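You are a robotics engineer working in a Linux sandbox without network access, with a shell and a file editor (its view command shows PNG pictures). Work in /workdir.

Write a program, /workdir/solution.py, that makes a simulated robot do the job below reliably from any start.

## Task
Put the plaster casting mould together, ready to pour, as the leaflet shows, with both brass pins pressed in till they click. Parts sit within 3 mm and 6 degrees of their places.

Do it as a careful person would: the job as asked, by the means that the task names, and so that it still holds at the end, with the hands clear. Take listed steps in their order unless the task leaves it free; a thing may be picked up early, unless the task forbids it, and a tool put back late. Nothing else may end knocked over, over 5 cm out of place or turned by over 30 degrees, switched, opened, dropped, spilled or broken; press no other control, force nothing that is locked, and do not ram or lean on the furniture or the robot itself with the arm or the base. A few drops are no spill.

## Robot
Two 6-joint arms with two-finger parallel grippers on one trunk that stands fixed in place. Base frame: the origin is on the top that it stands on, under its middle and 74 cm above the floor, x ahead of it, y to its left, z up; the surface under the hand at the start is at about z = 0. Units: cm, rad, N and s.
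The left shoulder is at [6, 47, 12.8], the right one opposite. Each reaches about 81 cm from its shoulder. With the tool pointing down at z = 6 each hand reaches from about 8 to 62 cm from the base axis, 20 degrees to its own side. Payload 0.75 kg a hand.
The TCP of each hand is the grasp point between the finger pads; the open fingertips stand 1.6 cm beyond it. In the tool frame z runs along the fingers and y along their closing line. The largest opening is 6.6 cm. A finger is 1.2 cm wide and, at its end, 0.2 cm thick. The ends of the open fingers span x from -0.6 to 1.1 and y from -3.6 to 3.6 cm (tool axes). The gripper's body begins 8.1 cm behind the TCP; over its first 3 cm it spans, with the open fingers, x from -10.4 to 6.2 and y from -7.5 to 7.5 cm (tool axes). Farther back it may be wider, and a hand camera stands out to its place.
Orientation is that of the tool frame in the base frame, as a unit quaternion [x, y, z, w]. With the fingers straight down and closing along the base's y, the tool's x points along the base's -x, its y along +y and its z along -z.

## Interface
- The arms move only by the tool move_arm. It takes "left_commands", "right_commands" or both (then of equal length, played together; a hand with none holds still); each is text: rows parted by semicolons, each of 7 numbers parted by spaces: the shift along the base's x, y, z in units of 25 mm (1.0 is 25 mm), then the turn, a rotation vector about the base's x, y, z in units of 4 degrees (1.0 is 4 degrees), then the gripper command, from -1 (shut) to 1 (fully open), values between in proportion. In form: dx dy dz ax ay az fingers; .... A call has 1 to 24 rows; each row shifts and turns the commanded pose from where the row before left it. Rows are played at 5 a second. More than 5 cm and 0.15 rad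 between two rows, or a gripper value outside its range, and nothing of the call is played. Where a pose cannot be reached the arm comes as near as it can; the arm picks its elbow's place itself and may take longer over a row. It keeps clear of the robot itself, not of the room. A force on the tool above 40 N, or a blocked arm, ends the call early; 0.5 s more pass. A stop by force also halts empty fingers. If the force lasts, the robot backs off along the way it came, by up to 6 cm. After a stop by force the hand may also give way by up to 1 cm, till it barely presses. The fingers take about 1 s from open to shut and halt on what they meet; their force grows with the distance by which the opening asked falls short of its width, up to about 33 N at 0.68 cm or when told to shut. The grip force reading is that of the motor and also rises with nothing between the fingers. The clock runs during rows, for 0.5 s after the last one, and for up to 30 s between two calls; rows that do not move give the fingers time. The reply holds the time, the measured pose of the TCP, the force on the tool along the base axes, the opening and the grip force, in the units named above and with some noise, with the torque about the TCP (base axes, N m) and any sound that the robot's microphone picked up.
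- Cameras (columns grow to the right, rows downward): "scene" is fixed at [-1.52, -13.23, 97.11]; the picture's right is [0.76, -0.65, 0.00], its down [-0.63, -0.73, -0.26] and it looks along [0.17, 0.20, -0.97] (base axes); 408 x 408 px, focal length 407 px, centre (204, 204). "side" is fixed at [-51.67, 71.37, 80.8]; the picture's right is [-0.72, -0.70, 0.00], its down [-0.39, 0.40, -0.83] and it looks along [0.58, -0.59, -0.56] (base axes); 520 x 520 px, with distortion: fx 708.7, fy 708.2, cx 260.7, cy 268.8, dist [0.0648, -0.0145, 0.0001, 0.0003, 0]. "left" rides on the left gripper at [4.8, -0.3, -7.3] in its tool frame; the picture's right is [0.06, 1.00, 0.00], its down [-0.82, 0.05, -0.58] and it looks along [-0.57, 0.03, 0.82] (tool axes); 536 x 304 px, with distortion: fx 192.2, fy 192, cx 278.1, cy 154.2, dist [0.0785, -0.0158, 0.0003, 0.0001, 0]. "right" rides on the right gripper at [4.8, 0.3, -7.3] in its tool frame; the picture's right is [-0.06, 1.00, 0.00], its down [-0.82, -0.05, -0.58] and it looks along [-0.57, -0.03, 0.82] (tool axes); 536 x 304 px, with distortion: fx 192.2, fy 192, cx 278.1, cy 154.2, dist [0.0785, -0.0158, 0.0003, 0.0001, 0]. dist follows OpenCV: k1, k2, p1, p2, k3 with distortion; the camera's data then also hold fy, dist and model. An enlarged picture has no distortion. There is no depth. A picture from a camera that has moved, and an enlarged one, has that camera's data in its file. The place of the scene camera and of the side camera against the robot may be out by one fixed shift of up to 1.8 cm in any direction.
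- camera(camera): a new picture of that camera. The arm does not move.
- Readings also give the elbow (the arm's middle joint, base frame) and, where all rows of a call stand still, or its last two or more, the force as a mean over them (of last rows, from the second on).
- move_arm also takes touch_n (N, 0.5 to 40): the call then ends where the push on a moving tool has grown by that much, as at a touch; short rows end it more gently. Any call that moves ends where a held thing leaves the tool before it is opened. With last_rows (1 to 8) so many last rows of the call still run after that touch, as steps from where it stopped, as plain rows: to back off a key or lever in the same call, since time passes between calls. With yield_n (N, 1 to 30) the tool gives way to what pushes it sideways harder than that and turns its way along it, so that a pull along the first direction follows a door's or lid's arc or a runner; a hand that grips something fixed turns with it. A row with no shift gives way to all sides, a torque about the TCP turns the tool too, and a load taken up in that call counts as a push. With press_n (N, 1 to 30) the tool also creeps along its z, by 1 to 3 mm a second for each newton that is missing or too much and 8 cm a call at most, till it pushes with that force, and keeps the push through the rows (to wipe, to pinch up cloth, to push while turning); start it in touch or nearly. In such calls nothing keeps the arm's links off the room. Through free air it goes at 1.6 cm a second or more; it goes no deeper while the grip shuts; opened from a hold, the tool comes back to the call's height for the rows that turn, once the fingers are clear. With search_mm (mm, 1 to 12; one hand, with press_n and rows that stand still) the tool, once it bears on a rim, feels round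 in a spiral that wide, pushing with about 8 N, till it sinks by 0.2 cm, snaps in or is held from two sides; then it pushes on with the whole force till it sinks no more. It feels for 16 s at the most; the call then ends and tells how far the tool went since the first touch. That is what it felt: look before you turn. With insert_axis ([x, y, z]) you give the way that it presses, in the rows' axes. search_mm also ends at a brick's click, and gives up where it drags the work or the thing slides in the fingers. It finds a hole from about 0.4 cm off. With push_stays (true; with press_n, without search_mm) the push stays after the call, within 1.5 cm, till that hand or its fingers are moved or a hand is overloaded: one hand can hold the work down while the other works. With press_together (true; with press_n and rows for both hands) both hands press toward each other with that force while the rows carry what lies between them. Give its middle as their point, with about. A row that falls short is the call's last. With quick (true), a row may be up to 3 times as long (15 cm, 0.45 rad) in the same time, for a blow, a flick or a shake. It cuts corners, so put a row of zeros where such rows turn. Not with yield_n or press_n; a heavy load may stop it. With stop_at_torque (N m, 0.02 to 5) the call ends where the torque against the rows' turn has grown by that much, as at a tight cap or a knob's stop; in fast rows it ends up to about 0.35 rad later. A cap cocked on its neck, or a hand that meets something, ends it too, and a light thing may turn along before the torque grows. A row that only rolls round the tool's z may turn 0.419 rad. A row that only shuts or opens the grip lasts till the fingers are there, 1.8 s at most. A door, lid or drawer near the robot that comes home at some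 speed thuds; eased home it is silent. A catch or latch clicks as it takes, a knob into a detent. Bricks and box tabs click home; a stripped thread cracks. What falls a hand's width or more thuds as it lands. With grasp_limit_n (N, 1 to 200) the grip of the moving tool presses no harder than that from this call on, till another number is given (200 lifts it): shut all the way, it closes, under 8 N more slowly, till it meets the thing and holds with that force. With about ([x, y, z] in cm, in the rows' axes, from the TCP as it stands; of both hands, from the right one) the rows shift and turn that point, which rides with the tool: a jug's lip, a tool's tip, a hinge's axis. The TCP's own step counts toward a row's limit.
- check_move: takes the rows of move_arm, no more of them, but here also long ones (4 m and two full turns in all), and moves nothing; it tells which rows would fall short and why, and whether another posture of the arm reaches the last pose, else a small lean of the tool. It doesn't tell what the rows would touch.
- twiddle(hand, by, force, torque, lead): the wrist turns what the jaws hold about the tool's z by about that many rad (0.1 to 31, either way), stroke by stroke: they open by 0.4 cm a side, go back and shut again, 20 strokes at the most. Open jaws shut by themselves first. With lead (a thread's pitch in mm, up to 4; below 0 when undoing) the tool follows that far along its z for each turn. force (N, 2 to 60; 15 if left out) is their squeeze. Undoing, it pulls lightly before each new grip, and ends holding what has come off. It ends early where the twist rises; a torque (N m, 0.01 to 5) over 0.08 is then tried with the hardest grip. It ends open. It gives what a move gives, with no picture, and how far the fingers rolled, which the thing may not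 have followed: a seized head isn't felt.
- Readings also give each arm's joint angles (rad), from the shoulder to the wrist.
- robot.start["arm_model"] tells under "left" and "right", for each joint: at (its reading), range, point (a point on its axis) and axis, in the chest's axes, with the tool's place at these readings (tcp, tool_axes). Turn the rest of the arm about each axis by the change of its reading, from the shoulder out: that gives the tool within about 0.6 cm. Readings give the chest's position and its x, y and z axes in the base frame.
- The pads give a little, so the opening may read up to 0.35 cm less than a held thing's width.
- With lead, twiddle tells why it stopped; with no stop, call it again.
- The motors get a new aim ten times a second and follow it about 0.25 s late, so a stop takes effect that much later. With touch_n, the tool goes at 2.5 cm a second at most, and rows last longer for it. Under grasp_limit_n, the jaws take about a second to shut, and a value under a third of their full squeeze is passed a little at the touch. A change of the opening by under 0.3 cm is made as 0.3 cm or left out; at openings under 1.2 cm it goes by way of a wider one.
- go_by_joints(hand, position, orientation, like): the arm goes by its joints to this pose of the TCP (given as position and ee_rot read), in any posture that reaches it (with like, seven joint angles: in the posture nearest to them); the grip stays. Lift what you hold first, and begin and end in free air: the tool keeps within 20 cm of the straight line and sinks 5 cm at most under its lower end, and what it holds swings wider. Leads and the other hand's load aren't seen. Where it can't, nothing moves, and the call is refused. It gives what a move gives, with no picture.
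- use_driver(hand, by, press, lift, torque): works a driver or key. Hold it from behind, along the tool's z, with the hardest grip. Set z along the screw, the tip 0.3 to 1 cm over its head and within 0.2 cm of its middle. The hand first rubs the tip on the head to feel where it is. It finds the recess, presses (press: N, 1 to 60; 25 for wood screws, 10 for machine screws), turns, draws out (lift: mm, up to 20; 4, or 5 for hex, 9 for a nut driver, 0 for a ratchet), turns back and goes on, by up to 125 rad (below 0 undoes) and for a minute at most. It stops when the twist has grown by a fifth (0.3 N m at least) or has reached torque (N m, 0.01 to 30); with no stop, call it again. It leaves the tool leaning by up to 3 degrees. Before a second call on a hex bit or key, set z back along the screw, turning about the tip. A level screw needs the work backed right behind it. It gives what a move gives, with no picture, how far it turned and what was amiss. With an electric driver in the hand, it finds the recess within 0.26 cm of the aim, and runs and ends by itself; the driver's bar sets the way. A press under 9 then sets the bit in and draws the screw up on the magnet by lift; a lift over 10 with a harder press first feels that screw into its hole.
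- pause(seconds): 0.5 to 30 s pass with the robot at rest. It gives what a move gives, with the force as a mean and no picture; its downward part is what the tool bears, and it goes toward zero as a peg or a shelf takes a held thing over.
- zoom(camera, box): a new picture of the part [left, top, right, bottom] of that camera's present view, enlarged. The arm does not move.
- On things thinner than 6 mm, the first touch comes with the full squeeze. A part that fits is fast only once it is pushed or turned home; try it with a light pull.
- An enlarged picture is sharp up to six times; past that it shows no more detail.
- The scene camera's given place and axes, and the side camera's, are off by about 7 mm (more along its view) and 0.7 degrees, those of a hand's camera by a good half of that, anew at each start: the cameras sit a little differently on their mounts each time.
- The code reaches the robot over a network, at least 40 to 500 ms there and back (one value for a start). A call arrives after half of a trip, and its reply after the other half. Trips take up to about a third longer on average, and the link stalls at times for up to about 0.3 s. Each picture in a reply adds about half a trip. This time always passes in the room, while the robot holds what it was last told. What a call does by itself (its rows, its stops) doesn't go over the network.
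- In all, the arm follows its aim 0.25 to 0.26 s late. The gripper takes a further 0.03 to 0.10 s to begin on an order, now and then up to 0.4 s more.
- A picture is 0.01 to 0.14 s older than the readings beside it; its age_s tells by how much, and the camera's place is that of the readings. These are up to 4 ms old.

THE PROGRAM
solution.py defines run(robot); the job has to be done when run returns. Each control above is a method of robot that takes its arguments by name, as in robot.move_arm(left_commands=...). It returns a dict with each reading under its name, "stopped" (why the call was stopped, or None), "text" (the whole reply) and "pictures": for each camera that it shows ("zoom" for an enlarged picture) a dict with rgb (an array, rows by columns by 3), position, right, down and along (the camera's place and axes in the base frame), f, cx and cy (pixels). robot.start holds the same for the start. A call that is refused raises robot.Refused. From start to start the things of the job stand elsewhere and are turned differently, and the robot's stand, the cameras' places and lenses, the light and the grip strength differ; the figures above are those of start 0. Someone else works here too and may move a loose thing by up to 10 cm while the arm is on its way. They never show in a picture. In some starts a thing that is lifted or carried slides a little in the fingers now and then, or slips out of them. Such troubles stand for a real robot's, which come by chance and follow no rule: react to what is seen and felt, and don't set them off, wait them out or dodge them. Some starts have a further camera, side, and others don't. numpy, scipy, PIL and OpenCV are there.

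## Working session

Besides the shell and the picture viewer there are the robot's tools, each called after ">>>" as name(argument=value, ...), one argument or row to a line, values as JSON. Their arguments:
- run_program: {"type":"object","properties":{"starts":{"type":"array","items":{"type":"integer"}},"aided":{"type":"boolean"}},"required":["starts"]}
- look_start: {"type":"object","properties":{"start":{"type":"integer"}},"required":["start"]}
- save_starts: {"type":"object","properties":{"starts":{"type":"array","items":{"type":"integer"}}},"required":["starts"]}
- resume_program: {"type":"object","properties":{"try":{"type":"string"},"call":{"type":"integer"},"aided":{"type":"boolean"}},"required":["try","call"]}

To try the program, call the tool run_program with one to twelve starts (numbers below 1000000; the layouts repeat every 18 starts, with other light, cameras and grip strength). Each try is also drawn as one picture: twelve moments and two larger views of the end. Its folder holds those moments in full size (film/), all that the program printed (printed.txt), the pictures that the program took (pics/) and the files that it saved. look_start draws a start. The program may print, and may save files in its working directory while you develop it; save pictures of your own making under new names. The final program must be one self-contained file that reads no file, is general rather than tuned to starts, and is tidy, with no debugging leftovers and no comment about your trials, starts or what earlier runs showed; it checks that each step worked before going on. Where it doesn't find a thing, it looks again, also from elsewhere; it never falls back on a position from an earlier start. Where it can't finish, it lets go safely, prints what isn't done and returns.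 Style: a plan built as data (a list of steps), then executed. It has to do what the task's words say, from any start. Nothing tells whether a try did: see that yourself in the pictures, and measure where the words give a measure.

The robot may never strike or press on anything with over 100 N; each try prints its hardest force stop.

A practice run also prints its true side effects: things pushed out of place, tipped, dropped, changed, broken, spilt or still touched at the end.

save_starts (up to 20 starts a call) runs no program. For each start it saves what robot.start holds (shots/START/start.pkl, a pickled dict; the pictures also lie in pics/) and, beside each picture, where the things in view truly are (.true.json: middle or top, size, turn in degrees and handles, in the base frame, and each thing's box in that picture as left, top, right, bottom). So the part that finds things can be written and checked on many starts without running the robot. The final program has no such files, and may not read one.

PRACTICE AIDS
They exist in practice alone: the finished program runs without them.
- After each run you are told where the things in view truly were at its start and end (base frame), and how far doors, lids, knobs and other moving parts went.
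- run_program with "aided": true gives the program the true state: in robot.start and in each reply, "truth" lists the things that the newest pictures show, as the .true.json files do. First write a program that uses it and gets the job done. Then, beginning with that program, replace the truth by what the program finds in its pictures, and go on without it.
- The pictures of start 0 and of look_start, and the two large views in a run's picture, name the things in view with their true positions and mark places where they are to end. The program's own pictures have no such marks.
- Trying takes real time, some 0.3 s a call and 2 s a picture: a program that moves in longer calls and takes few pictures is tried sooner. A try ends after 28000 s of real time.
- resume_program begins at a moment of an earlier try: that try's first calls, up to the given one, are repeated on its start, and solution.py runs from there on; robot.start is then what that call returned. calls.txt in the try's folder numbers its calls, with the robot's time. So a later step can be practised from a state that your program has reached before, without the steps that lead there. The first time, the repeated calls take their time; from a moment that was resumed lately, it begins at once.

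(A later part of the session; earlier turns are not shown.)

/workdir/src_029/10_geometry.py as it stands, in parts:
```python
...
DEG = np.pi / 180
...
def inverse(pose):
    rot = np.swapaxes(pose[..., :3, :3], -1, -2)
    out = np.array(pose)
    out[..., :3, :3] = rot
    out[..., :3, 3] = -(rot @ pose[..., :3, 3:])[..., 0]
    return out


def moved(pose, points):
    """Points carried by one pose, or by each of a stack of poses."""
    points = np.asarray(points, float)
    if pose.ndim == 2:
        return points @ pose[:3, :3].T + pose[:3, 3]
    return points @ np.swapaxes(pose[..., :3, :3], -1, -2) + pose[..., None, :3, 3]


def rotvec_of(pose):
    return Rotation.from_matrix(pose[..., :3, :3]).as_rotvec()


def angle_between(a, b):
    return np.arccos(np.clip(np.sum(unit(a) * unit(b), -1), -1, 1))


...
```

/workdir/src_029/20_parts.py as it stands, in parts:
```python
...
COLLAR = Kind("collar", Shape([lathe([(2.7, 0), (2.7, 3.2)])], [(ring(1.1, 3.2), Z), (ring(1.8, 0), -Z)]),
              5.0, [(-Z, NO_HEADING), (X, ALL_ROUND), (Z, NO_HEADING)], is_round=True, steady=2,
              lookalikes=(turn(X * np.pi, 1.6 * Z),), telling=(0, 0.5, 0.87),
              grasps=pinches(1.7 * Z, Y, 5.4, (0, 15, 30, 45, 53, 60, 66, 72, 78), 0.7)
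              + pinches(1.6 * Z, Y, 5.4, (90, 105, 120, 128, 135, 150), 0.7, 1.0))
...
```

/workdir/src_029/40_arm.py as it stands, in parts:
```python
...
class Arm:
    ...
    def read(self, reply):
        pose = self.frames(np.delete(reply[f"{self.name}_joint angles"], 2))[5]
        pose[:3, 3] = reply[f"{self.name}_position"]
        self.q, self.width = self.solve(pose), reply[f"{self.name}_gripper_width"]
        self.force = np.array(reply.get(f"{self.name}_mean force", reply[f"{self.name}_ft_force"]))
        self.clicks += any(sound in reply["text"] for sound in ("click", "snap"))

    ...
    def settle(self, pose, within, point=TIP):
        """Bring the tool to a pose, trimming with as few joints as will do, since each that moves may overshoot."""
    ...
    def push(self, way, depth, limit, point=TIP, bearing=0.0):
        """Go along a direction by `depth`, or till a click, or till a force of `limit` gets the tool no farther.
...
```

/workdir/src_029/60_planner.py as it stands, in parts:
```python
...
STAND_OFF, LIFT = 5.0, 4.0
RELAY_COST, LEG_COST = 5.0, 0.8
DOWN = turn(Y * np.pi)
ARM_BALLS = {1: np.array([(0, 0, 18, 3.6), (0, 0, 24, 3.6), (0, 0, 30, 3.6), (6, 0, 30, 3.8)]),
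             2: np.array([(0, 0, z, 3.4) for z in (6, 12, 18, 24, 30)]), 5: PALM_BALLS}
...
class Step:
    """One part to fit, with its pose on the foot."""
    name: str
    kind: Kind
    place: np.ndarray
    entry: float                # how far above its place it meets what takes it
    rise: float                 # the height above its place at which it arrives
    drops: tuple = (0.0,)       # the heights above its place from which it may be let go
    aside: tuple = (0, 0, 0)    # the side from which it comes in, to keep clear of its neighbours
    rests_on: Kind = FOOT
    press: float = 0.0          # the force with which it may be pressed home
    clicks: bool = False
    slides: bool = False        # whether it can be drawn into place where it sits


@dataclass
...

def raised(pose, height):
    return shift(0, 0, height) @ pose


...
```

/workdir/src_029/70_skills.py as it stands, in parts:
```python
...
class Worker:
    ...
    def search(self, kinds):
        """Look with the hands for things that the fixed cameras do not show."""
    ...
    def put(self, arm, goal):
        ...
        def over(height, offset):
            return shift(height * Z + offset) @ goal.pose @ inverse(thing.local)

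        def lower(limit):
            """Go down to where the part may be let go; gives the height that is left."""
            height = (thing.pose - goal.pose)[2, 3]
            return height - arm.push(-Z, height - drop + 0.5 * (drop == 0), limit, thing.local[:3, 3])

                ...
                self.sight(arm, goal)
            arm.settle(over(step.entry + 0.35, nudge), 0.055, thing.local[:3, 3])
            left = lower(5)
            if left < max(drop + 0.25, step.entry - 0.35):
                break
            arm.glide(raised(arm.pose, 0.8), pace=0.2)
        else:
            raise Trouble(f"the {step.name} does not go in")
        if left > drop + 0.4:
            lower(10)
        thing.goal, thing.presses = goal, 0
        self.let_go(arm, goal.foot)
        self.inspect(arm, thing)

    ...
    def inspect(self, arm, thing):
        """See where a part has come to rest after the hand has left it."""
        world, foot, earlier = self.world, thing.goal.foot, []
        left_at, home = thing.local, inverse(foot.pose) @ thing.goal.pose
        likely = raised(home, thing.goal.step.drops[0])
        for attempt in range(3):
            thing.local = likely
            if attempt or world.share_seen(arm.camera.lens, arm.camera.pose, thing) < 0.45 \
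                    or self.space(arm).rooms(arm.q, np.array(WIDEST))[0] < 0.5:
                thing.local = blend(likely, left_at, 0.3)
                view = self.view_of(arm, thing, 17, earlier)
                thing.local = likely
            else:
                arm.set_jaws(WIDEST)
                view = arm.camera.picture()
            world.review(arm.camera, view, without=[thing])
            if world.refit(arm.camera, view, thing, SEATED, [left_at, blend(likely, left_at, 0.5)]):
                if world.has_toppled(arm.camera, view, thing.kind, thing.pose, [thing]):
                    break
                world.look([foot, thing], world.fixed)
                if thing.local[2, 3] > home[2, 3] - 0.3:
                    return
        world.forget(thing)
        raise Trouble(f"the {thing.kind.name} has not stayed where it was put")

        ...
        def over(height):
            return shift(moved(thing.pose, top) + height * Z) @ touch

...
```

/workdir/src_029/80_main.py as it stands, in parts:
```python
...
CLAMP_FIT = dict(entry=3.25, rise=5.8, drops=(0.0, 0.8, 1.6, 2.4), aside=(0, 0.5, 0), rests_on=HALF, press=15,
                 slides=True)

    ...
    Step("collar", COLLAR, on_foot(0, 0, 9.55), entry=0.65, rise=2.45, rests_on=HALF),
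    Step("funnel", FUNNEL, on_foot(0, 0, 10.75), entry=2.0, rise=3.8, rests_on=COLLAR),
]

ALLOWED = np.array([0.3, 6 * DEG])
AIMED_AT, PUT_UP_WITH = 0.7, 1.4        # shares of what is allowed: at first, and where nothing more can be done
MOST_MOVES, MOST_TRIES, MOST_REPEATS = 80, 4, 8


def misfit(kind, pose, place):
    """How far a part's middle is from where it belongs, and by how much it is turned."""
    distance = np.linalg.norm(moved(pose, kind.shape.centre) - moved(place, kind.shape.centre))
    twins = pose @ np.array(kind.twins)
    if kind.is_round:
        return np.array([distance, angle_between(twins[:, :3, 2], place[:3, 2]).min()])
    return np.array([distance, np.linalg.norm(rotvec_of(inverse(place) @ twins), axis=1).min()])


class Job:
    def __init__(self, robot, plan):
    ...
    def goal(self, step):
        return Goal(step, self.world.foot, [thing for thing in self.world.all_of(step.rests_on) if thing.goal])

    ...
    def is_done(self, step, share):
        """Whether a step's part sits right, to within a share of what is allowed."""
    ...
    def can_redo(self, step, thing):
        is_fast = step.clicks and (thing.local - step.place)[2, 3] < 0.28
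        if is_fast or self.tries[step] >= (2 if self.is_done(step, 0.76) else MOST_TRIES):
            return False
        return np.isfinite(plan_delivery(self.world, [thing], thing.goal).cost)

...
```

```bash
cd /workdir; cat > w/clampstat.py <<'E'
import re,glob,sys,numpy as np
np.set_printoptions(precision=2,suppress=True)
out=[]
for f in sorted(sum([glob.glob(f'runs/{p}*/log.txt') for p in sys.argv[1:]],[])):
    L=open(f).read().splitlines(); last=None
    for i,l in enumerate(L):
        if '> put' in l: last='put'; held=None; push=None
        if '> press' in l: last='press'
        if 'HELD' in l: held=l
        if ' push ' in l and last=='put': push=l
        m=re.search(r'^\s*(\d+).*SITS (.*?) \[(.*?)\] ([\d.]+)deg TRUE \[(.*?)\]',l)
        if m and 'clamp' in m[2] and last=='put':
            s=1 if 'first' in m[2] else -1
            b=np.array(m[3].split(),float)*(s,s,1); t=np.array(m[5].split(),float)*(s,s,1)
            p=re.search(r'push ([\d.]+) lim \d+ -> ([-\d.]+)',push)
            ray=np.array(re.search(r'ray \[(.*?)\]',held)[1].split(),float)
            cl=np.array(re.search(r'closing \[(.*?)\]',held)[1].split(),float)
            e=np.array(re.search(r'true-believed \[(.*?)\]',held)[1].split(),float)
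            out.append((f.split('/')[1],m[2][:3],b,t,float(p[1]),float(p[2]),ray,cl,e,push.split()[-1]))
for o in sorted(out,key=lambda o:o[3][1]): print(*o)
T=np.array([o[3] for o in out]); print(len(T),np.median(T,0),T.mean(0),T.std(0))
E
python3 w/clampstat.py 02[4-8] | cut -c1-200
```

```text
026_start235 fir [ 0.3 -1.6  0.3] [ 1. -3.  1.] 1.16 1.16 [-0.77  0.   -0.64] [-0.01 -1.   -0.  ] [ 0.5  0.6 -0.9] 1,-0,-11.6|0,-2,1
026_start241 sec [ 1.1 -1.9  0.6] [ 0. -3.  1.] 1.19 1.27 [0.09 0.98 0.2 ] [-1.    0.05  0.01] [-0.9 -0.4  1.7] -2,0,-12.8|-0,0,-0
024_start210 fir [ 1.  -1.9 -0. ] [ 3. -2.  0.] 1.24 1.31 [ 0.24  0.02 -0.97] [0.19 0.98 0.02] [-1.1  0.8  1. ] 0,1,-13.1|2,-9,-0
024_start213 fir [ 0.2 -3.3  0.2] [ 1. -2.  0.] 4.07 3.47 [ 0.09  0.   -1.  ] [-0.05 -1.    0.01] [-0.7  0.  -1.2] 3,-0,-34.3|1,1,-0
024_start215 fir [ 1.  -1.   0.4] [ 1. -2.  1.] 1.21 1.16 [-0.74 -0.07 -0.67] [-0.01 -1.    0.01] [ 1.   0.  -0.3] -0,-0,-11.6|0,-1,2
024_start217 sec [ 0.4 -1.9  0.1] [ 0. -2.  0.] 2.03 2.06 [ 0.01 -1.    0.01] [1.   0.02 0.01] [0.3 0.8 0. ] -0,0,-20.6|1,-1,2
024_start219 sec [-2.  -1.6  0.4] [-3. -2.  1.] 4.08 3.69 [ 0.25  0.06 -0.97] [-0.01  1.   -0.01] [-0.7 -0.2  1.8] -1,1,-36.9|1,-3,0
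024_start220 sec [-0.9 -2.2 -0.1] [-1. -2.  1.] 1.19 1.25 [ 0.01 -0.96  0.29] [ 1.   -0.01  0.01] [ 0.4  0.7 -0.2] -2,1,-12.5|0,-0,2
025_start223 fir [ 0.5 -2.  -0.1] [-1. -2.  1.] 4.06 3.5 [ 0.9  -0.05 -0.43] [ 0.02  1.   -0.  ] [-0.7 -1.1 -0.1] 2,0,-34.6|-1,-3,-1
025_start226 fir [-0.1 -1.4  0.1] [-0. -2.  1.] 1.21 1.28 [-0.76 -0.   -0.65] [-0.   -1.   -0.01] [1.4 0.7 0.6] 0,-1,-12.8|1,-1,2
025_start227 sec [-1.2 -2.4  0.4] [-1. -2.  0.] 4.09 3.52 [-0.99  0.05 -0.15] [-0.01 -1.    0.01] [ 0.2  0.3 -0.7] -2,1,-35.1|1,2,-1
026_start234 sec [-2.  -1.4  0.1] [-3. -2.  1.] 2.08 1.39 [ 0.19 -0.01 -0.98] [ 0.01  1.   -0.01] [-0.5  0.8 -1.4] 0,-0,-13.7|-1,0,-1
026_start240 sec [-0.  -0.3  0.7] [ 0. -2.  1.] 1.04 1.3 [0.04 0.95 0.31] [-1. -0.  0.] [-0.5 -0.2  0.1] -1,0,-13.0|-1,-1,1
027_start241 fir [-0.3 -3.1  0.7] [-1. -2.  0.] 4.08 3.62 [-0.06  0.05 -1.  ] [-0.01 -1.   -0.01] [-1.1  0.4  0.7] 3,1,-35.9|5,5,3
027_start241 sec [ 0.8 -0.6  0.1] [ 1. -2.  1.] 1.26 1.44 [0.09 0.98 0.19] [-1.    0.06 -0.02] [-0.7 -1.3  1. ] -1,2,-14.4|1,1,2
027_start244 fir [ 1.1 -1.5  0.5] [ 1. -2.  1.] 1.19 1.13 [-0.74  0.02 -0.68] [-0. -1. -0.] [0.9 0.5 0.8] 1,0,-11.3|-0,0,1
027_start245 sec [-1.  -2.3  0.3] [-1. -2.  0.] 4.08 3.5 [-0.98  0.05 -0.18] [-0.01 -1.   -0.  ] [ 0.3 -0.1 -0.6] -2,1,-34.7|-3,-4,-1
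027_start247 sec [-16.8  -1.    0. ] [-1. -2.  0.] 2.0 1.99 [ 0.06 -1.    0.05] [ 1.   -0.01  0.  ] [ 0.4  0.8 -0.5] -2,-0,-19.9|1,-0,2
027_start249 fir [-0.5 -3.1 -0.2] [-0. -2.  0.] 4.07 3.6 [-0.07  0.03 -1.  ] [-0.05 -1.   -0.01] [ 0.4 -0.4  0.7] 3,1,-35.5|1,1,0
027_start249 fir [ 0.7 -2.7 -0.3] [ 1. -2.  0.] 4.15 3.63 [ 0.8  -0.05 -0.6 ] [0.05 1.   0.01] [-0.1 -0.4 -0. ] 2,2,-35.5|2,2,-0
027_start258 fir [-1.  -1.1 -0.4] [ 0. -2.  1.] 4.17 3.67 [ 0.08  0.03 -1.  ] [-0.   -1.   -0.01] [ 0.5 -0.2  0.8] 1,-1,-36.7|5,5,-0
024_start204 fir [-1.6 -1.  -0.2] [-2. -1.  0.] 4.07 3.55 [ 0.07  0.06 -1.  ] [ 0.01 -1.   -0.01] [ 0.3 -0.4  0.8] 1,-1,-35.4|-1,-1,-2
024_start204 sec [-0.6  0.3  0.7] [-0. -1.  1.] 1.19 1.16 [-0.07  0.73 -0.68] [ 1.    0.02 -0.02] [ 0.6 -0.4  0.7] 0,1,-11.6|-1,0,1
024_start210 sec [ 1.1 -0.1  0.5] [ 2. -1.  1.] 1.19 1.21 [-0.31  0.11 -0.94] [ 0.21  0.98 -0.01] [0.1 0.1 0.7] 1,-2,-12.2|-2,2,-3
024_start213 sec [-0.1 -0.9  0.7] [-0. -1.  1.] 1.16 1.13 [ 0.05  0.98 -0.19] [-1.    0.04  0.01] [-0.  -0.7 -0.1] -1,1,-11.9|4,1,-1
024_start214 fir [ 0.2 -0.5 -0. ] [ 1. -1.  1.] 1.21 1.18 [-0.77 -0.03 -0.63] [-0.   -1.   -0.01] [-0.4  1.6 -0.3] 0,-0,-11.8|-0,-1,2
024_start216 sec [ 0.2 -0.3  0.3] [-1. -1.  1.] 1.53 1.13 [ 0.21  0.02 -0.98] [0.01 1.   0.04] [-1.   0.4  0.9] 1,-1,-10.8|-0,1,-1
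024_start217 fir [ 1.6 -0.5 -0.2] [ 2. -1.  1.] 1.35 1.49 [-0.75  0.01 -0.66] [ 0. -1. -0.] [0.7 0.2 0.1] -0,1,-14.9|-2,5,-2
024_start220 fir [ 0.7 -0.7  0.2] [ 1. -1.  0.] 1.2 1.22 [-0.63  0.02 -0.77] [-0.02 -1.   -0.  ] [0.1 1.1 0.4] -0,1,-12.2|1,0,2
025_start212 sec [ 0.4 -0.8  0.4] [ 0. -1.  1.] 1.24 1.23 [-0.04  0.69 -0.72] [ 1.    0.01 -0.  ] [ 0.6 -1.6  0.3] -1,-0,-12.5|2,1,-2
025_start221 fir [ 0.2 -1.5  0.1] [ 1. -1.  1.] 3.97 3.42 [ 0.02  0.93 -0.36] [-1.   -0.01  0.01] [-1.  -0.1 -0.1] -0,3,-33.6|1,1,-1
025_start222 fir [-0.4 -0.6 -0.6] [-0. -1.  1.] 4.13 3.66 [ 0.05  0.03 -1.  ] [ 0. -1. -0.] [ 0.4 -0.2  1.2] 1,-0,-36.4|2,2,-1
025_start225 sec [-0.7 -0.8  0.6] [-2. -1.  1.] 1.27 1.35 [ 0.02  0.74 -0.67] [ 1.   -0.04  0.  ] [ 0.3  0.5 -0.1] -1,1,-13.5|1,-0,1
025_start226 sec [-0.1 -2.1 -0.1] [-1. -1.  0.] 2.87 2.94 [-0.24 -0.02 -0.97] [-0.01  1.   -0.01] [ 0.2  1.3 -0.3] -1,-1,-29.4|1,0,1
025_start227 fir [ 0.9 -0.6  0.2] [ 0. -1.  1.] 1.18 1.18 [-0.74  0.01 -0.68] [-0.01 -1.   -0.01] [ 0.3 -0.1 -0.1] -0,-0,-11.8|0,-2,1
025_start228 sec [ 0.  -1.6  0.3] [ 1. -1.  0.] 4.01 3.48 [-0.2  -0.98  0.07] [ 0.98 -0.21 -0.01] [-0.1  0.3  0.4] -0,-2,-34.2|-1,1,-0
025_start229 sec [-4.7  0.8 -2. ] [-2. -1.  1.] 2.04 2.06 [ 0.03 -1.    0.09] [1. 0. 0.] [0.4 1.  0.1] -1,0,-20.6|0,-1,3
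025_start230 sec [ 0.7 -0.5 -0.1] [ 1. -1.  0.] 0.96 1.1 [ 0.    0.73 -0.68] [ 1.   -0.02  0.01] [ 0.  -1.4  0.8] 0,-0,-11.0|3,1,1
026_start231 fir [ 0.4 -1.9 -0.4] [ 1. -1.  0.] 4.12 3.64 [ 0.04  0.06 -1.  ] [-0.04 -1.   -0.  ] [0.1 0.2 0.2] 2,1,-36.0|2,1,-1
026_start231 sec [-0.9 -0.6  0.3] [-0. -1.  1.] 1.24 1.4 [ 0.08  0.98 -0.18] [-1.    0.03  0.01] [ 0.2 -0.2  0.2] -1,0,-14.0|5,1,1
026_start232 sec [-2.  -1.5 -0. ] [-2. -1.  0.] 1.91 1.33 [ 0.19 -0.01 -0.98] [-0.01  1.   -0.01] [ 0.2  0.9 -0.6] 0,0,-13.1|1,-3,-0
026_start237 fir [-0.2 -1.7  0.4] [-1. -1.  0.] 1.19 1.15 [-0.74 -0.01 -0.67] [-0.02 -1.   -0.  ] [ 0.  -1.3 -0.4] 0,-0,-11.5|-0,-2,1
026_start239 fir [ 0.2 -1.  -0.2] [ 0. -1.  1.] 4.06 3.63 [-0.04  0.28 -0.96] [ 1.    0.01 -0.01] [-0.8 -1.   1.1] -1,2,-33.5|0,2,-2
026_start239 sec [-0.  -1.1 -0.3] [ 0. -1.  0.] 1.22 1.26 [-0.05 -0.09 -0.99] [ 1.    0.03 -0.03] [0.1 0.7 2.2] -0,-1,-12.6|-0,1,2
026_start242 fir [ 0.1 -0.6 -0.1] [-0. -1.  1.] 0.53 0.69 [-0.79  0.01 -0.62] [-0.01 -1.   -0.01] [0.2 0.4 0.3] 0,0,-6.9|0,-2,2
027_start243 fir [ 0.2 -1.8 -0.2] [ 0. -1.  1.] 4.13 3.72 [ 0.01  0.04 -1.  ] [-0.03 -1.   -0.01] [-1.   0.1  1.2] 1,1,-35.9|-0,-1,-2
027_start243 sec [-1.9  0.2  0.4] [-2. -1.  1.] 2.21 2.37 [0.07 0.99 0.09] [-1.    0.03  0.  ] [-0.9 -0.6  0.4] 1,1,-23.7|-1,-1,1
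027_start244 sec [-0.6 -2.   0.3] [-1. -1.  0.] 4.07 3.57 [-0.46 -0.02 -0.89] [ 0.01  1.   -0.  ] [0.8 0.8 0.7] -2,1,-35.5|3,4,-1
027_start245 fir [ 1.3 -0.8  0.6] [ 0. -1.  1.] 1.16 1.18 [-0.69 -0.02 -0.73] [-0.02 -1.    0.  ] [ 0.2 -1.1  0.1] 0,1,-11.8|0,-1,2
027_start246 fir [ 0.2 -2.3  0.3] [ 1. -1.  1.] 1.23 1.34 [-0.15 -0.72 -0.68] [ 0.98 -0.21 -0.  ] [-1.4  0.9  0.2] 0,1,-13.4|-0,-0,2
027_start247 fir [-0.2 -1.2  0.2] [ 0. -1.  1.] 1.15 1.14 [-0.74 -0.06 -0.67] [-0.01 -1.    0.  ] [-0.1  0.4  0.1] 0,-0,-11.4|0,-1,2
027_start248 fir [-0.4 -0.1 -0.5] [-1. -1.  1.] 2.04 2.05 [ 0.03  0.01 -1.  ] [-0.   -1.    0.01] [ 0.7 -0.2  1.1] 0,-0,-20.5|1,2,2
027_start259 fir [-1.  -1.5 -0.3] [-1. -1.  0.] 4.12 3.69 [-0.09  0.04 -1.  ] [-0.02 -1.   -0.02] [ 0.2 -0.1  1.1] 1,-1,-35.8|-3,-3,-2
028_start244 sec [ 2.5 -0.5 -0.8] [ 3. -1.  1.] 1.67 0.05 [ 0.1  -0.04 -0.99] [ 0.02  1.   -0.01] [ 0.2 -0.8  1.6] 0,0,-0.3|3,6,2
024_start203 fir [-0.8 -0.3 -0.2] [-1. -0.  0.] 1.2 1.24 [ 0.02  0.69 -0.72] [-1.   -0.02  0.02] [-0.1 -1.5  1.3] 0,1,-12.4|1,1,2
024_start214 sec [ 1.6 -0.4  0.2] [ 1. -0.  0.] 4.09 3.65 [ 0.2   0.05 -0.98] [-0.01  1.    0.01] [-0.1  0.8  1.2] -1,-2,-34.7|-1,4,-1
024_start215 sec [-0.8 -1.2  0.1] [-1. -0.  0.] 1.22 1.16 [ 0.06 -0.96  0.28] [ 1.   -0.    0.01] [0.3 1.2 0. ] -1,1,-11.6|1,-1,2
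024_start216 fir [ 1.8 -0.8 -0. ] [ 1. -0.  0.] 1.08 1.04 [-0.77  0.04 -0.64] [-0.02 -1.   -0.03] [-0.3 -0.4 -0.3] -1,0,-10.4|-0,-4,2
025_start218 fir [0.  0.9 0.3] [-0.  0.  1.] 1.24 1.26 [-0.75 -0.03 -0.66] [-0. -1.  0.] [0.3 0.5 0.2] -0,-1,-12.6|0,-0,1
025_start221 sec [ 0.9 -0.3 -0.4] [ 0. -0.  0.] 1.2 1.33 [-0.05 -0.1  -0.99] [ 1.    0.03 -0.03] [-1.1  0.4  1.4] 0,-0,-13.3|0,1,2
025_start225 fir [ 0.4  0.1 -0.3] [ 1. -0.  0.] 3.97 3.51 [ 0.08  0.   -1.  ] [-0.03 -1.   -0.  ] [ 0.3 -0.3  0.7] 1,2,-34.4|2,3,-1
025_start228 fir [ 1.  -0.1  0.4] [ 1. -0.  1.] 1.22 1.15 [-0.13 -0.72 -0.68] [ 0.98 -0.21  0.01] [-1.1 -1.6 -1.6] 0,2,-12.2|0,1,-1
025_start229 sec [-0.2  0.1 -0.2] [-1. -0.  0.] 1.16 1.3 [ 0.17  0.01 -0.98] [0.   1.   0.06] [-0.9  0.1  0.9] -0,-0,-13.0|-0,-0,-2
025_start230 fir [ 0.6  0.9 -0.4] [1. 0. 1.] 4.03 3.62 [ 0.06  0.01 -1.  ] [-0.01 -1.    0.01] [0.6 0.2 1.3] -1,0,-36.0|1,-0,-0
026_start232 fir [ 0.9 -0.   0.3] [1. 0. 1.] 1.21 1.15 [-0.8  -0.   -0.59] [ 0.   -1.   -0.01] [-0.3  0.2 -0.5] -0,1,-11.5|-1,2,-1
026_start235 sec [-0.2 -1.6  0.2] [-0. -0.  0.] 1.21 1.15 [ 0.   -0.69 -0.73] [-1.   -0.   -0.01] [0.6 0.2 0.1] -1,1,-11.5|1,-3,-2
026_start236 fir [0.2 0.6 0.4] [-0.  0.  1.] 1.11 1.16 [-0.73 -0.04 -0.68] [-0. -1.  0.] [0.3 0.3 0.4] -0,-0,-11.6|0,-1,1
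026_start236 sec [ 1.  -0.5  0. ] [ 1. -0.  0.] 4.09 3.68 [ 0.21  0.05 -0.98] [0.01 1.   0.01] [-0.4  0.2  1.6] 0,-0,-36.8|1,-2,-1
026_start237 sec [-0.5 -0.8  0.2] [-0. -0.  0.] 2.83 2.36 [ 0.16  0.04 -0.99] [0. 1. 0.] [-0.5 -0.1  0.1] -0,-1,-23.5|-1,3,-1
026_start240 fir [-1.1 -1.  -0.5] [-1. -0.  0.] 4.14 3.65 [ 0.04  0.04 -1.  ] [ 0.01 -1.   -0.01] [-1.2  0.2  1.1] 2,-0,-36.4|2,3,-0
026_start241 fir [ 0.2 -1.  -0.3] [ 0. -0.  0.] 2.03 2.14 [-0.05  0.05 -1.  ] [-0.02 -1.   -0.01] [-0.3 -0.2  1.1] 0,-0,-21.4|-2,-2,-1
027_start246 sec [-0.9  0.8  0.1] [-1.  0.  0.] 1.13 1.12 [-0.89  0.21 -0.4 ] [-0.22 -0.97 -0.03] [ 0.  -0.1  0.2] -1,2,-11.2|0,0,1
027_start250 fir [1.  0.4 0.4] [1. 0. 1.] 1.2 1.31 [-0.76 -0.04 -0.64] [-0.02 -1.    0.02] [1.1 1.1 0.7] -0,0,-13.1|0,-1,2
027_start250 sec [-1.4 -0.5 -0.5] [-2. -0.  0.] 2.8 2.41 [ 0.26  0.02 -0.97] [-0.01  1.   -0.02] [-0.7  0.1  1.3] 1,-1,-23.9|1,-3,1
027_start251 fir [ 0.9 -0.   0.1] [1. 0. 1.] 1.19 1.18 [-0.79 -0.01 -0.62] [-0.01 -1.    0.01] [ 0.1 -0.8 -0.3] 0,1,-11.8|0,-2,2
027_start251 sec [-1.  -0.8  0.3] [-1. -0.  0.] 1.2 1.26 [ 0.03 -0.94  0.35] [ 1.    0.01 -0.01] [ 0.1 -0.3  0.4] -1,1,-12.6|0,0,2
027_start259 sec [-0.9  0.2  0.3] [-1.  0.  1.] 1.19 1.19 [0.03 0.94 0.34] [-1.    0.01 -0.  ] [ 0.3 -0.4 -0.2] -0,1,-11.9|-4,-1,2
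028_start244 sec [ 0.9 -0.6 -0.1] [-0.  0.  1.] 4.1 3.56 [-0.75  0.03 -0.66] [-0.02 -1.    0.01] [1.3 0.6 0.6] -0,0,-35.4|1,1,-1
024_start203 sec [-1.4  1.4  0.4] [-1.  1.  1.] 4.12 3.7 [-0.03 -0.16 -0.99] [1.   0.02 0.  ] [-0.2 -0.2  1.5] 1,-1,-36.8|1,3,-0
024_start219 fir [1.1 0.1 0.1] [1. 1. 0.] 1.11 1.22 [-0.77 -0.05 -0.63] [-0.01 -1.   -0.01] [ 0.5 -1.1 -0.7] -1,1,-12.2|0,-1,2
025_start212 fir [ 0.6  1.2 -0.2] [-0.  1.  0.] 2.03 2.04 [-0.06  0.03 -1.  ] [-0.01 -1.    0.01] [-0. -1. -0.] -0,0,-20.4|-0,-0,1
025_start222 sec [-0.9  0.3  0.3] [0. 1. 0.] 1.2 1.3 [-0.03  0.71 -0.7 ] [ 1.  0. -0.] [-0.  -1.3  0.5] 0,0,-13.0|-1,-1,2
025_start223 fir [ 0.6  0.7 -0.2] [0. 1. 0.] 4.11 3.56 [-0.03  0.06 -1.  ] [-0.01 -1.   -0.02] [-0.2 -1.3 -0.7] 0,1,-34.9|-0,-1,-1
025_start223 sec [-1.3  0.3  0.4] [-1.  1.  0.] 2.04 2.03 [ 0.07  1.   -0.01] [-1.    0.04 -0.02] [ 0.1 -0.7  0.1] -1,1,-20.3|1,0,1
025_start224 fir [0.7 1.5 0.1] [1. 1. 1.] 1.22 1.19 [-0.8  -0.06 -0.59] [ 0.01 -1.    0.01] [0.1 0.6 0.3] 0,1,-11.9|-0,-1,3
025_start229 fir [-0.1  0.7  0. ] [0. 1. 1.] 1.14 1.19 [-0.74 -0.03 -0.67] [-0.01 -1.    0.01] [0.4 0.  0.1] 1,0,-11.9|0,-2,1
026_start234 fir [1.1 0.8 0.1] [1. 1. 0.] 1.27 1.25 [-0.78  0.01 -0.63] [-0.02 -1.    0.  ] [-0.3 -0.2 -0.4] -0,0,-12.5|-0,-0,2
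027_start241 fir [ 0.7  0.3 -0.1] [-1.  1.  0.] 4.03 3.5 [ 0.79 -0.07 -0.6 ] [ 0.04  1.   -0.  ] [-0.7 -0.6  0.1] 1,1,-34.6|-4,-4,-2
027_start247 sec [-0.3  0.7  0.1] [0. 1. 0.] 1.34 1.31 [-0.73 -0.   -0.68] [-0.01 -1.   -0.03] [-0.3  0.3 -0. ] -0,0,-13.1|0,1,2
027_start248 sec [ 0.7 -0.1  0.3] [1. 1. 0.] 1.26 1.3 [-0.01  0.76 -0.65] [ 1.   -0.01  0.01] [ 0.9  0.  -0.2] 0,-0,-13.0|-7,-1,2
025_start218 sec [1.3 1.6 0. ] [2. 2. 0.] 2.86 2.45 [ 0.24  0.01 -0.97] [ 0.01  1.   -0.02] [-0.2  0.9  1.3] 1,-2,-24.3|0,0,0
026_start233 sec [0.9 0.  0.5] [1. 2. 0.] 1.16 1.11 [ 0.06 -0.94  0.34] [ 1. -0. -0.] [ 0.7  0.8 -0.2] 0,-2,-11.0|-0,1,-1
026_start242 sec [-1.6  1.6  0.1] [-2.  2.  0.] 2.23 1.77 [ 0.22 -0.   -0.98] [0. 1. 0.] [-0.3  0.9  1.2] 0,0,-17.8|1,-1,-1
027_start249 sec [0.5 1.5 0.3] [0. 2. 1.] 1.21 1.16 [ 0.07  0.98 -0.17] [-1.    0.05 -0.  ] [-0.7 -0.8  0.4] 1,-0,-11.6|3,1,2
027_start258 sec [-0.6  1.2  0.3] [-1.  2.  0.] 1.13 1.4 [-0.    0.75 -0.66] [ 1.   -0.01  0.  ] [0.5 0.3 0.2] 1,0,-14.0|2,0,1
026_start233 fir [-0.2  4.3  0.1] [-0.  4.  1.] 1.2 1.19 [ 0.04  0.06 -1.  ] [0.01 1.   0.01] [-0.3  0.3  1.6] -4,-0,-10.3|-2,6,-2
026_start238 fir [-0.2  3.8 -0. ] [-0.  4.  1.] 1.1 1.29 [-0.67  0.04 -0.74] [-0.02 -1.   -0.  ] [ 0.3  0.6 -0.5] 0,-1,-12.8|0,-0,-1
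026_start238 sec [0.3 4.1 0.1] [-0.  5.  0.] 1.2 1.25 [ 0.01 -0.95  0.33] [ 1.   -0.01  0.01] [-0.3  0.9  0.5] -1,1,-12.5|1,-0,2
98 [ 0.  -1.   0.5] [-0.04 -0.43  0.5 ] [1.13 1.42 0.5 ]
```

```bash
cd /workdir; cat > w/insp.py <<'E'
import re,glob,sys,numpy as np
np.set_printoptions(precision=1,suppress=True)
out=[]
for f in sorted(sum([glob.glob(f'runs/{p}*/log.txt') for p in sys.argv[2:]],[])):
    L=open(f).read().splitlines(); buf=None
    for l in L:
        if '> inspect' in l: buf=[]
        if buf is not None:
            m=re.search(r'o\d+ (\w+) '+sys.argv[1]+r' (\w+) q([\d.]+) seen([\d.]+)',l)
            if m: buf.append(f"{m[1][:2]}:{m[2][0]} q{m[3]} s{m[4]}")
            if '> travel' in l: buf.append('TRAVEL')
        m=re.search(r'^\s*(\d+).*SITS (.*?) \[(.*?)\] ([\d.]+)deg TRUE \[(.*?)\]',l)
        if m and sys.argv[1] in m[2] and buf is not None:
            b=np.array(m[3].split(),float); t=np.array(m[5].split(),float)
            out.append((np.linalg.norm((t-b)[:2]),f.split('/')[1],m[1],b,t,m[4],buf))
        if m: buf=None
for o in sorted(out,key=lambda o:-o[0])[:25]: print(f"{o[0]:.1f}",*o[1:])
s=[(float(re.search(r' s([\d.]+)',o[-1][0])[1]),o[0]) for o in out if o[-1] and o[-1][0]!='TRAVEL']
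s=np.array(s); print(len(out),len(s))
for lo,hi in ((0,.4),(.4,.5),(.5,.6),(.6,.7),(.7,.8),(.8,1.1)):
    k=(s[:,0]>=lo)&(s[:,0]<hi); print(lo,hi,k.sum(),np.sqrt((s[k,1]**2).mean()) if k.any() else '')
E
python3 w/insp.py clamp 02[3-8]; grep -n "def in_sight" -A12 src/30_vision.py; grep -n "def quality" -A22 src/30_vision.py
```

```text
15.8 027_start247 464 [16.8  1.   0. ] [1. 2. 0.] 6.4 ['le:T q0.79 s0.15', 'le:T q0.90 s0.70', 'sc:F q0.24 s0.62', 'si:N q0.41 s0.49']
3.2 025_start229 604 [ 4.7 -0.8 -2. ] [2. 1. 1.] 9.3 ['le:T q0.92 s0.30', 'le:T q0.90 s0.72', 'sc:T q0.80 s0.62', 'si:T q0.71 s0.51']
2.0 024_start210 457 [ 1.  -1.9 -0. ] [ 3. -2.  0.] 0.3 ['le:T q0.87 s0.87', 'sc:T q0.79 s0.80', 'si:T q0.93 s0.31']
2.0 026_start233 627 [-0.9 -0.   0.5] [-1. -2.  0.] 0.9 ['le:T q0.94 s0.13', 'le:T q0.88 s0.57', 'sc:T q0.84 s0.82', 'si:T q0.88 s0.74']
1.8 027_start241 654 [ 0.7  0.3 -0.1] [-1.  1.  0.] 1.2 ['ri:T q0.79 s0.82', 'sc:T q0.85 s0.82', 'si:T q0.90 s0.57']
1.7 026_start240 639 [0.  0.3 0.7] [-0.  2.  1.] 0.4 ['ri:T q0.86 s0.07', 'ri:T q0.82 s0.66', 'sc:T q0.83 s0.97', 'si:T q0.83 s0.77']
1.6 026_start235 691 [0.2 1.6 0.2] [0. 0. 0.] 0.1 ['le:T q0.83 s0.30', 'le:T q0.84 s0.75', 'sc:T q0.88 s0.56', 'si:T q0.96 s0.41']
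1.6 027_start249 728 [-0.5 -2.5 -0.2] [-2. -2.  1.] 0.0 ['TRAVEL', 'ri:T q0.79 s0.74', 'ri:T q0.71 s0.97', 'sc:T q0.88 s0.74', 'si:T q0.90 s0.69']
1.6 026_start235 487 [ 0.3 -1.6  0.3] [ 1. -3.  1.] 0.7 ['TRAVEL', 'le:T q0.85 s0.74', 'sc:T q0.86 s0.79', 'si:T q0.83 s0.75']
1.6 026_start241 553 [-1.1  1.9  0.6] [-0.  3.  1.] 1.1 ['ri:T q0.80 s0.18', 'ri:T q0.85 s0.69', 'sc:T q0.85 s0.84', 'si:T q0.84 s0.75']
1.6 023_start206 581 [-0.4 -4.5  0.3] [ 0. -6.  0.] 0.9 ['le:T q0.82 s0.92', 'sc:T q0.72 s0.31', 'si:T q0.89 s0.57']
1.5 024_start213 712 [ 0.2 -3.3  0.2] [ 1. -2.  0.] 0.5 ['ri:T q0.87 s1.00', 'ri:T q0.73 s0.93', 'sc:T q0.89 s0.61', 'si:T q0.89 s0.62']
1.5 027_start246 513 [ 0.2 -2.3  0.3] [ 1. -1.  1.] 0.1 ['TRAVEL', 'le:T q0.81 s0.72', 'sc:T q0.87 s0.72', 'si:T q0.81 s0.85']
1.5 027_start241 548 [-0.1 -2.5  0.4] [ 0. -1.  0.] 0.2 ['ri:T q0.82 s0.77', 'sc:T q0.86 s0.36', 'si:T q0.89 s0.36']
1.5 025_start223 1076 [ 0.5 -2.  -0.1] [-1. -2.  1.] 0.3 ['ri:T q0.84 s0.92', 'sc:T q0.91 s0.66', 'si:T q0.91 s0.72']
1.5 024_start213 779 [ 0.  -2.1  0.1] [ 1. -1.  0.] 0.4 ['ri:T q0.84 s0.77', 'sc:T q0.86 s0.25', 'si:T q0.90 s0.69']
1.4 024_start204 809 [ 0.6 -0.3  0.7] [0. 1. 1.] 0.4 ['ri:T q0.82 s0.31', 'ri:T q0.82 s0.75', 'sc:T q0.82 s0.85', 'si:T q0.82 s0.75']
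1.4 025_start226 659 [ 0.1  2.1 -0.1] [1. 1. 0.] 0.7 ['ri:T q0.69 s0.97', 'sc:T q0.91 s0.61', 'si:T q0.87 s0.13']
1.4 027_start241 569 [-0.2 -2.4  0.4] [ 0. -1.  0.] 0.2 ['ri:T q0.81 s0.77', 'sc:T q0.86 s0.36', 'si:T q0.89 s0.38']
1.4 027_start241 703 [-0.8  0.6  0.1] [-1.  2.  1.] 0.4 ['ri:T q0.75 s0.10', 'ri:T q0.84 s0.57', 'sc:T q0.84 s0.84', 'si:T q0.83 s0.77']
1.4 023_start206 651 [-0.5 -3.7  0.1] [-1. -5.  0.] 0.9 ['le:T q0.78 s0.93', 'sc:T q0.59 s0.03', 'si:T q0.87 s0.54']
1.4 024_start216 453 [-0.2  0.3  0.3] [1. 1. 1.] 1.9 ['le:T q0.88 s0.85', 'sc:T q0.85 s0.62', 'si:T q0.93 s0.34']
1.4 023_start208 390 [ 0.7 -1.6 -0.1] [ 2. -2.  1.] 0.5 ['TRAVEL', 'le:T q0.62 s0.64', 'le:T q0.81 s0.62', 'sc:T q0.85 s0.92', 'si:T q0.86 s0.74']
1.3 027_start258 531 [-1.  -1.1 -0.4] [ 0. -2.  1.] 0.5 ['ri:T q0.72 s0.77', 'sc:T q0.92 s0.82', 'si:T q0.88 s0.62']
1.3 023_start206 733 [0.3 1.3 0.6] [0. 0. 0.] 1.0 ['ri:T q0.87 s0.98', 'sc:T q0.85 s0.30', 'si:T q0.90 s0.33']
152 99
0 0.4 35 2.9104736973312684
0.4 0.5 0 
0.5 0.6 0 
0.6 0.7 0 
0.7 0.8 19 0.9725170814356993
0.8 1.1 45 1.0172948878712056
119:def in_sight(view, points, screens):
120-    """Which points the picture shows, past screens that are each a (shape, pose, margin)."""
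121-    keep = view.contains(view.project(points)) & ((points - view.eye) @ view.pose[:3, 2] > 1)
122-    for shape, pose, margin in screens:
123-        if not keep.any():
124-            break
125-        to_screen = inverse(pose)
126-        eye, local = moved(to_screen, view.eye), moved(to_screen, points[keep])
127-        if np.linalg.norm(np.cross(unit(local - eye), shape.centre - eye), axis=1).min() < shape.radius + margin:
128-            keep[keep] = ~shape.hides(eye, local, grow=margin)
129-    return keep
130-
131-
187:def quality(view, kind, pose, screens=()):
188-    """How well the picture shows a thing at a pose, by edges and colour, and the share of it that is in sight."""
189-    within = np.clip(0.1 * view.pixels_per_cm(moved(pose, kind.shape.centre)), 1.0, 2.0)
190-    edge_score, length = agreement(view, [(kind.shape, pose)], screens, within)
191-    seen = in_sight(view, moved(pose, kind.shape.inner), screens).mean()
192-    if length < 15 or not seen:
193-        return 0.0, 0.0
194-    on, beside = tint_spots(view, kind.tinted, pose, screens)
195-    if view.white is None or not kind.tint_weight or not len(on) or not len(beside):
196-        return edge_score, seen
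197-    fill, spill = (sample(view.likeness(kind.tint), spots[None]).mean() for spots in (on, beside))
198-    return (edge_score + kind.tint_weight * (fill - SPILL * spill)) / (1 + kind.tint_weight), seen
199-
200-
201-def twisted(twist, about):
202-    """The rigid motion of a shift and a turn about a point."""
203-    return shift(twist[:3]) @ turn(twist[3:], about)
204-
205-
206-def pixel_slopes(view, edges, about):
207-    """How far each edge sample moves along its normal for each part of a twist about a point."""
208-    local = moved(inverse(view.pose), edges.points)
209-    lean = np.sum(edges.normals * local[:, :2], 1) / local[:, 2]
```

```bash
cd /workdir; cp -r src src_030; python3 - <<'E'
import re
def sub(path, old, new):
    s=open(path).read(); assert s.count(old)==1,(path,old,s.count(old)); open(path,'w').write(s.replace(old,new))
M='src/80_main.py'; P='src/60_planner.py'; S='src/70_skills.py'
mis='''def misfit(kind, pose, place):
    """How far a part's middle is from where it belongs, and by how much it is turned."""
    distance = np.linalg.norm(moved(pose, kind.shape.centre) - moved(place, kind.shape.centre))
    twins = pose @ np.array(kind.twins)
    if kind.is_round:
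        return np.array([distance, angle_between(twins[:, :3, 2], place[:3, 2]).min()])
    return np.array([distance, np.linalg.norm(rotvec_of(inverse(place) @ twins), axis=1).min()])


'''
sub(M,mis,'')
sub(M,'ALLOWED = np.array([0.3, 6 * DEG])\n','')
sub(P,'RELAY_COST, LEG_COST = 5.0, 0.8\n','RELAY_COST, LEG_COST = 5.0, 0.8\nALLOWED = np.array([0.3, 6 * DEG])\n')
sub(P,'def raised(pose, height):',mis+'def raised(pose, height):')
sub(P,'''    slides: bool = False        # whether it can be drawn into place where it sits
''','''    slides: bool = False        # whether it can be drawn into place where it sits
    has_play: bool = False      # whether its seat leaves it to the hand to centre it
''')
sub(M,'''                 slides=True)''','''                 slides=True, has_play=True)''')
sub(M,'''entry=2.0, rise=3.8, rests_on=COLLAR),''','''entry=2.0, rise=3.8, drops=(0.2,), rests_on=COLLAR, has_play=True),''')
sub(M,'(2 if self.is_done(step, 0.76) else MOST_TRIES)','(3 if self.is_done(step, 0.76) else MOST_TRIES)')
sub(M,'MOST_MOVES, MOST_TRIES, MOST_REPEATS = 80, 4, 8','MOST_MOVES, MOST_TRIES, MOST_REPEATS = 80, 5, 8')
sub(S,'''        if left > drop + 0.4:
            lower(10)
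''','''        if left > drop + 0.4:
            left = lower(10)
        if step.has_play:
            arm.settle(over(max(left, 0.15), 0), 0.06, thing.local[:3, 3])
''')
sub(S,'''        """See where a part has come to rest after the hand has left it."""
        world, foot, earlier = self.world, thing.goal.foot, []
''','''        """See where a part has come to rest after the hand has left it. If that is far out, look a second time."""
        world, foot, step, earlier = self.world, thing.goal.foot, thing.goal.step, []
''')
sub(S,'likely = raised(home, thing.goal.step.drops[0])','likely = raised(home, step.drops[0] * step.clicks)')
sub(S,'''                if thing.local[2, 3] > home[2, 3] - 0.3:
                    return
''','''                is_credible = attempt or np.all(misfit(thing.kind, thing.local, likely) < 1.3 * ALLOWED)
                if is_credible and thing.local[2, 3] > home[2, 3] - 0.3:
                    return
''')
E
sh build.sh; awk 'length>120' src/*.py; sed -n '/def inspect/,/has not stayed/p' src/70_skills.py
```

```text
    def inspect(self, arm, thing):
        """See where a part has come to rest after the hand has left it. If that is far out, look a second time."""
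        world, foot, step, earlier = self.world, thing.goal.foot, thing.goal.step, []
        left_at, home = thing.local, inverse(foot.pose) @ thing.goal.pose
        likely = raised(home, step.drops[0] * step.clicks)
        for attempt in range(3):
            thing.local = likely
            if attempt or world.share_seen(arm.camera.lens, arm.camera.pose, thing) < 0.45 \
                    or self.space(arm).rooms(arm.q, np.array(WIDEST))[0] < 0.5:
                thing.local = blend(likely, left_at, 0.3)
                view = self.view_of(arm, thing, 17, earlier)
                thing.local = likely
            else:
                arm.set_jaws(WIDEST)
                view = arm.camera.picture()
            world.review(arm.camera, view, without=[thing])
            if world.refit(arm.camera, view, thing, SEATED, [left_at, blend(likely, left_at, 0.5)]):
                if world.has_toppled(arm.camera, view, thing.kind, thing.pose, [thing]):
                    break
                world.look([foot, thing], world.fixed)
                is_credible = attempt or np.all(misfit(thing.kind, thing.local, likely) < 1.3 * ALLOWED)
                if is_credible and thing.local[2, 3] > home[2, 3] - 0.3:
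                    return
        world.forget(thing)
        raise Trouble(f"the {thing.kind.name} has not stayed where it was put")
```

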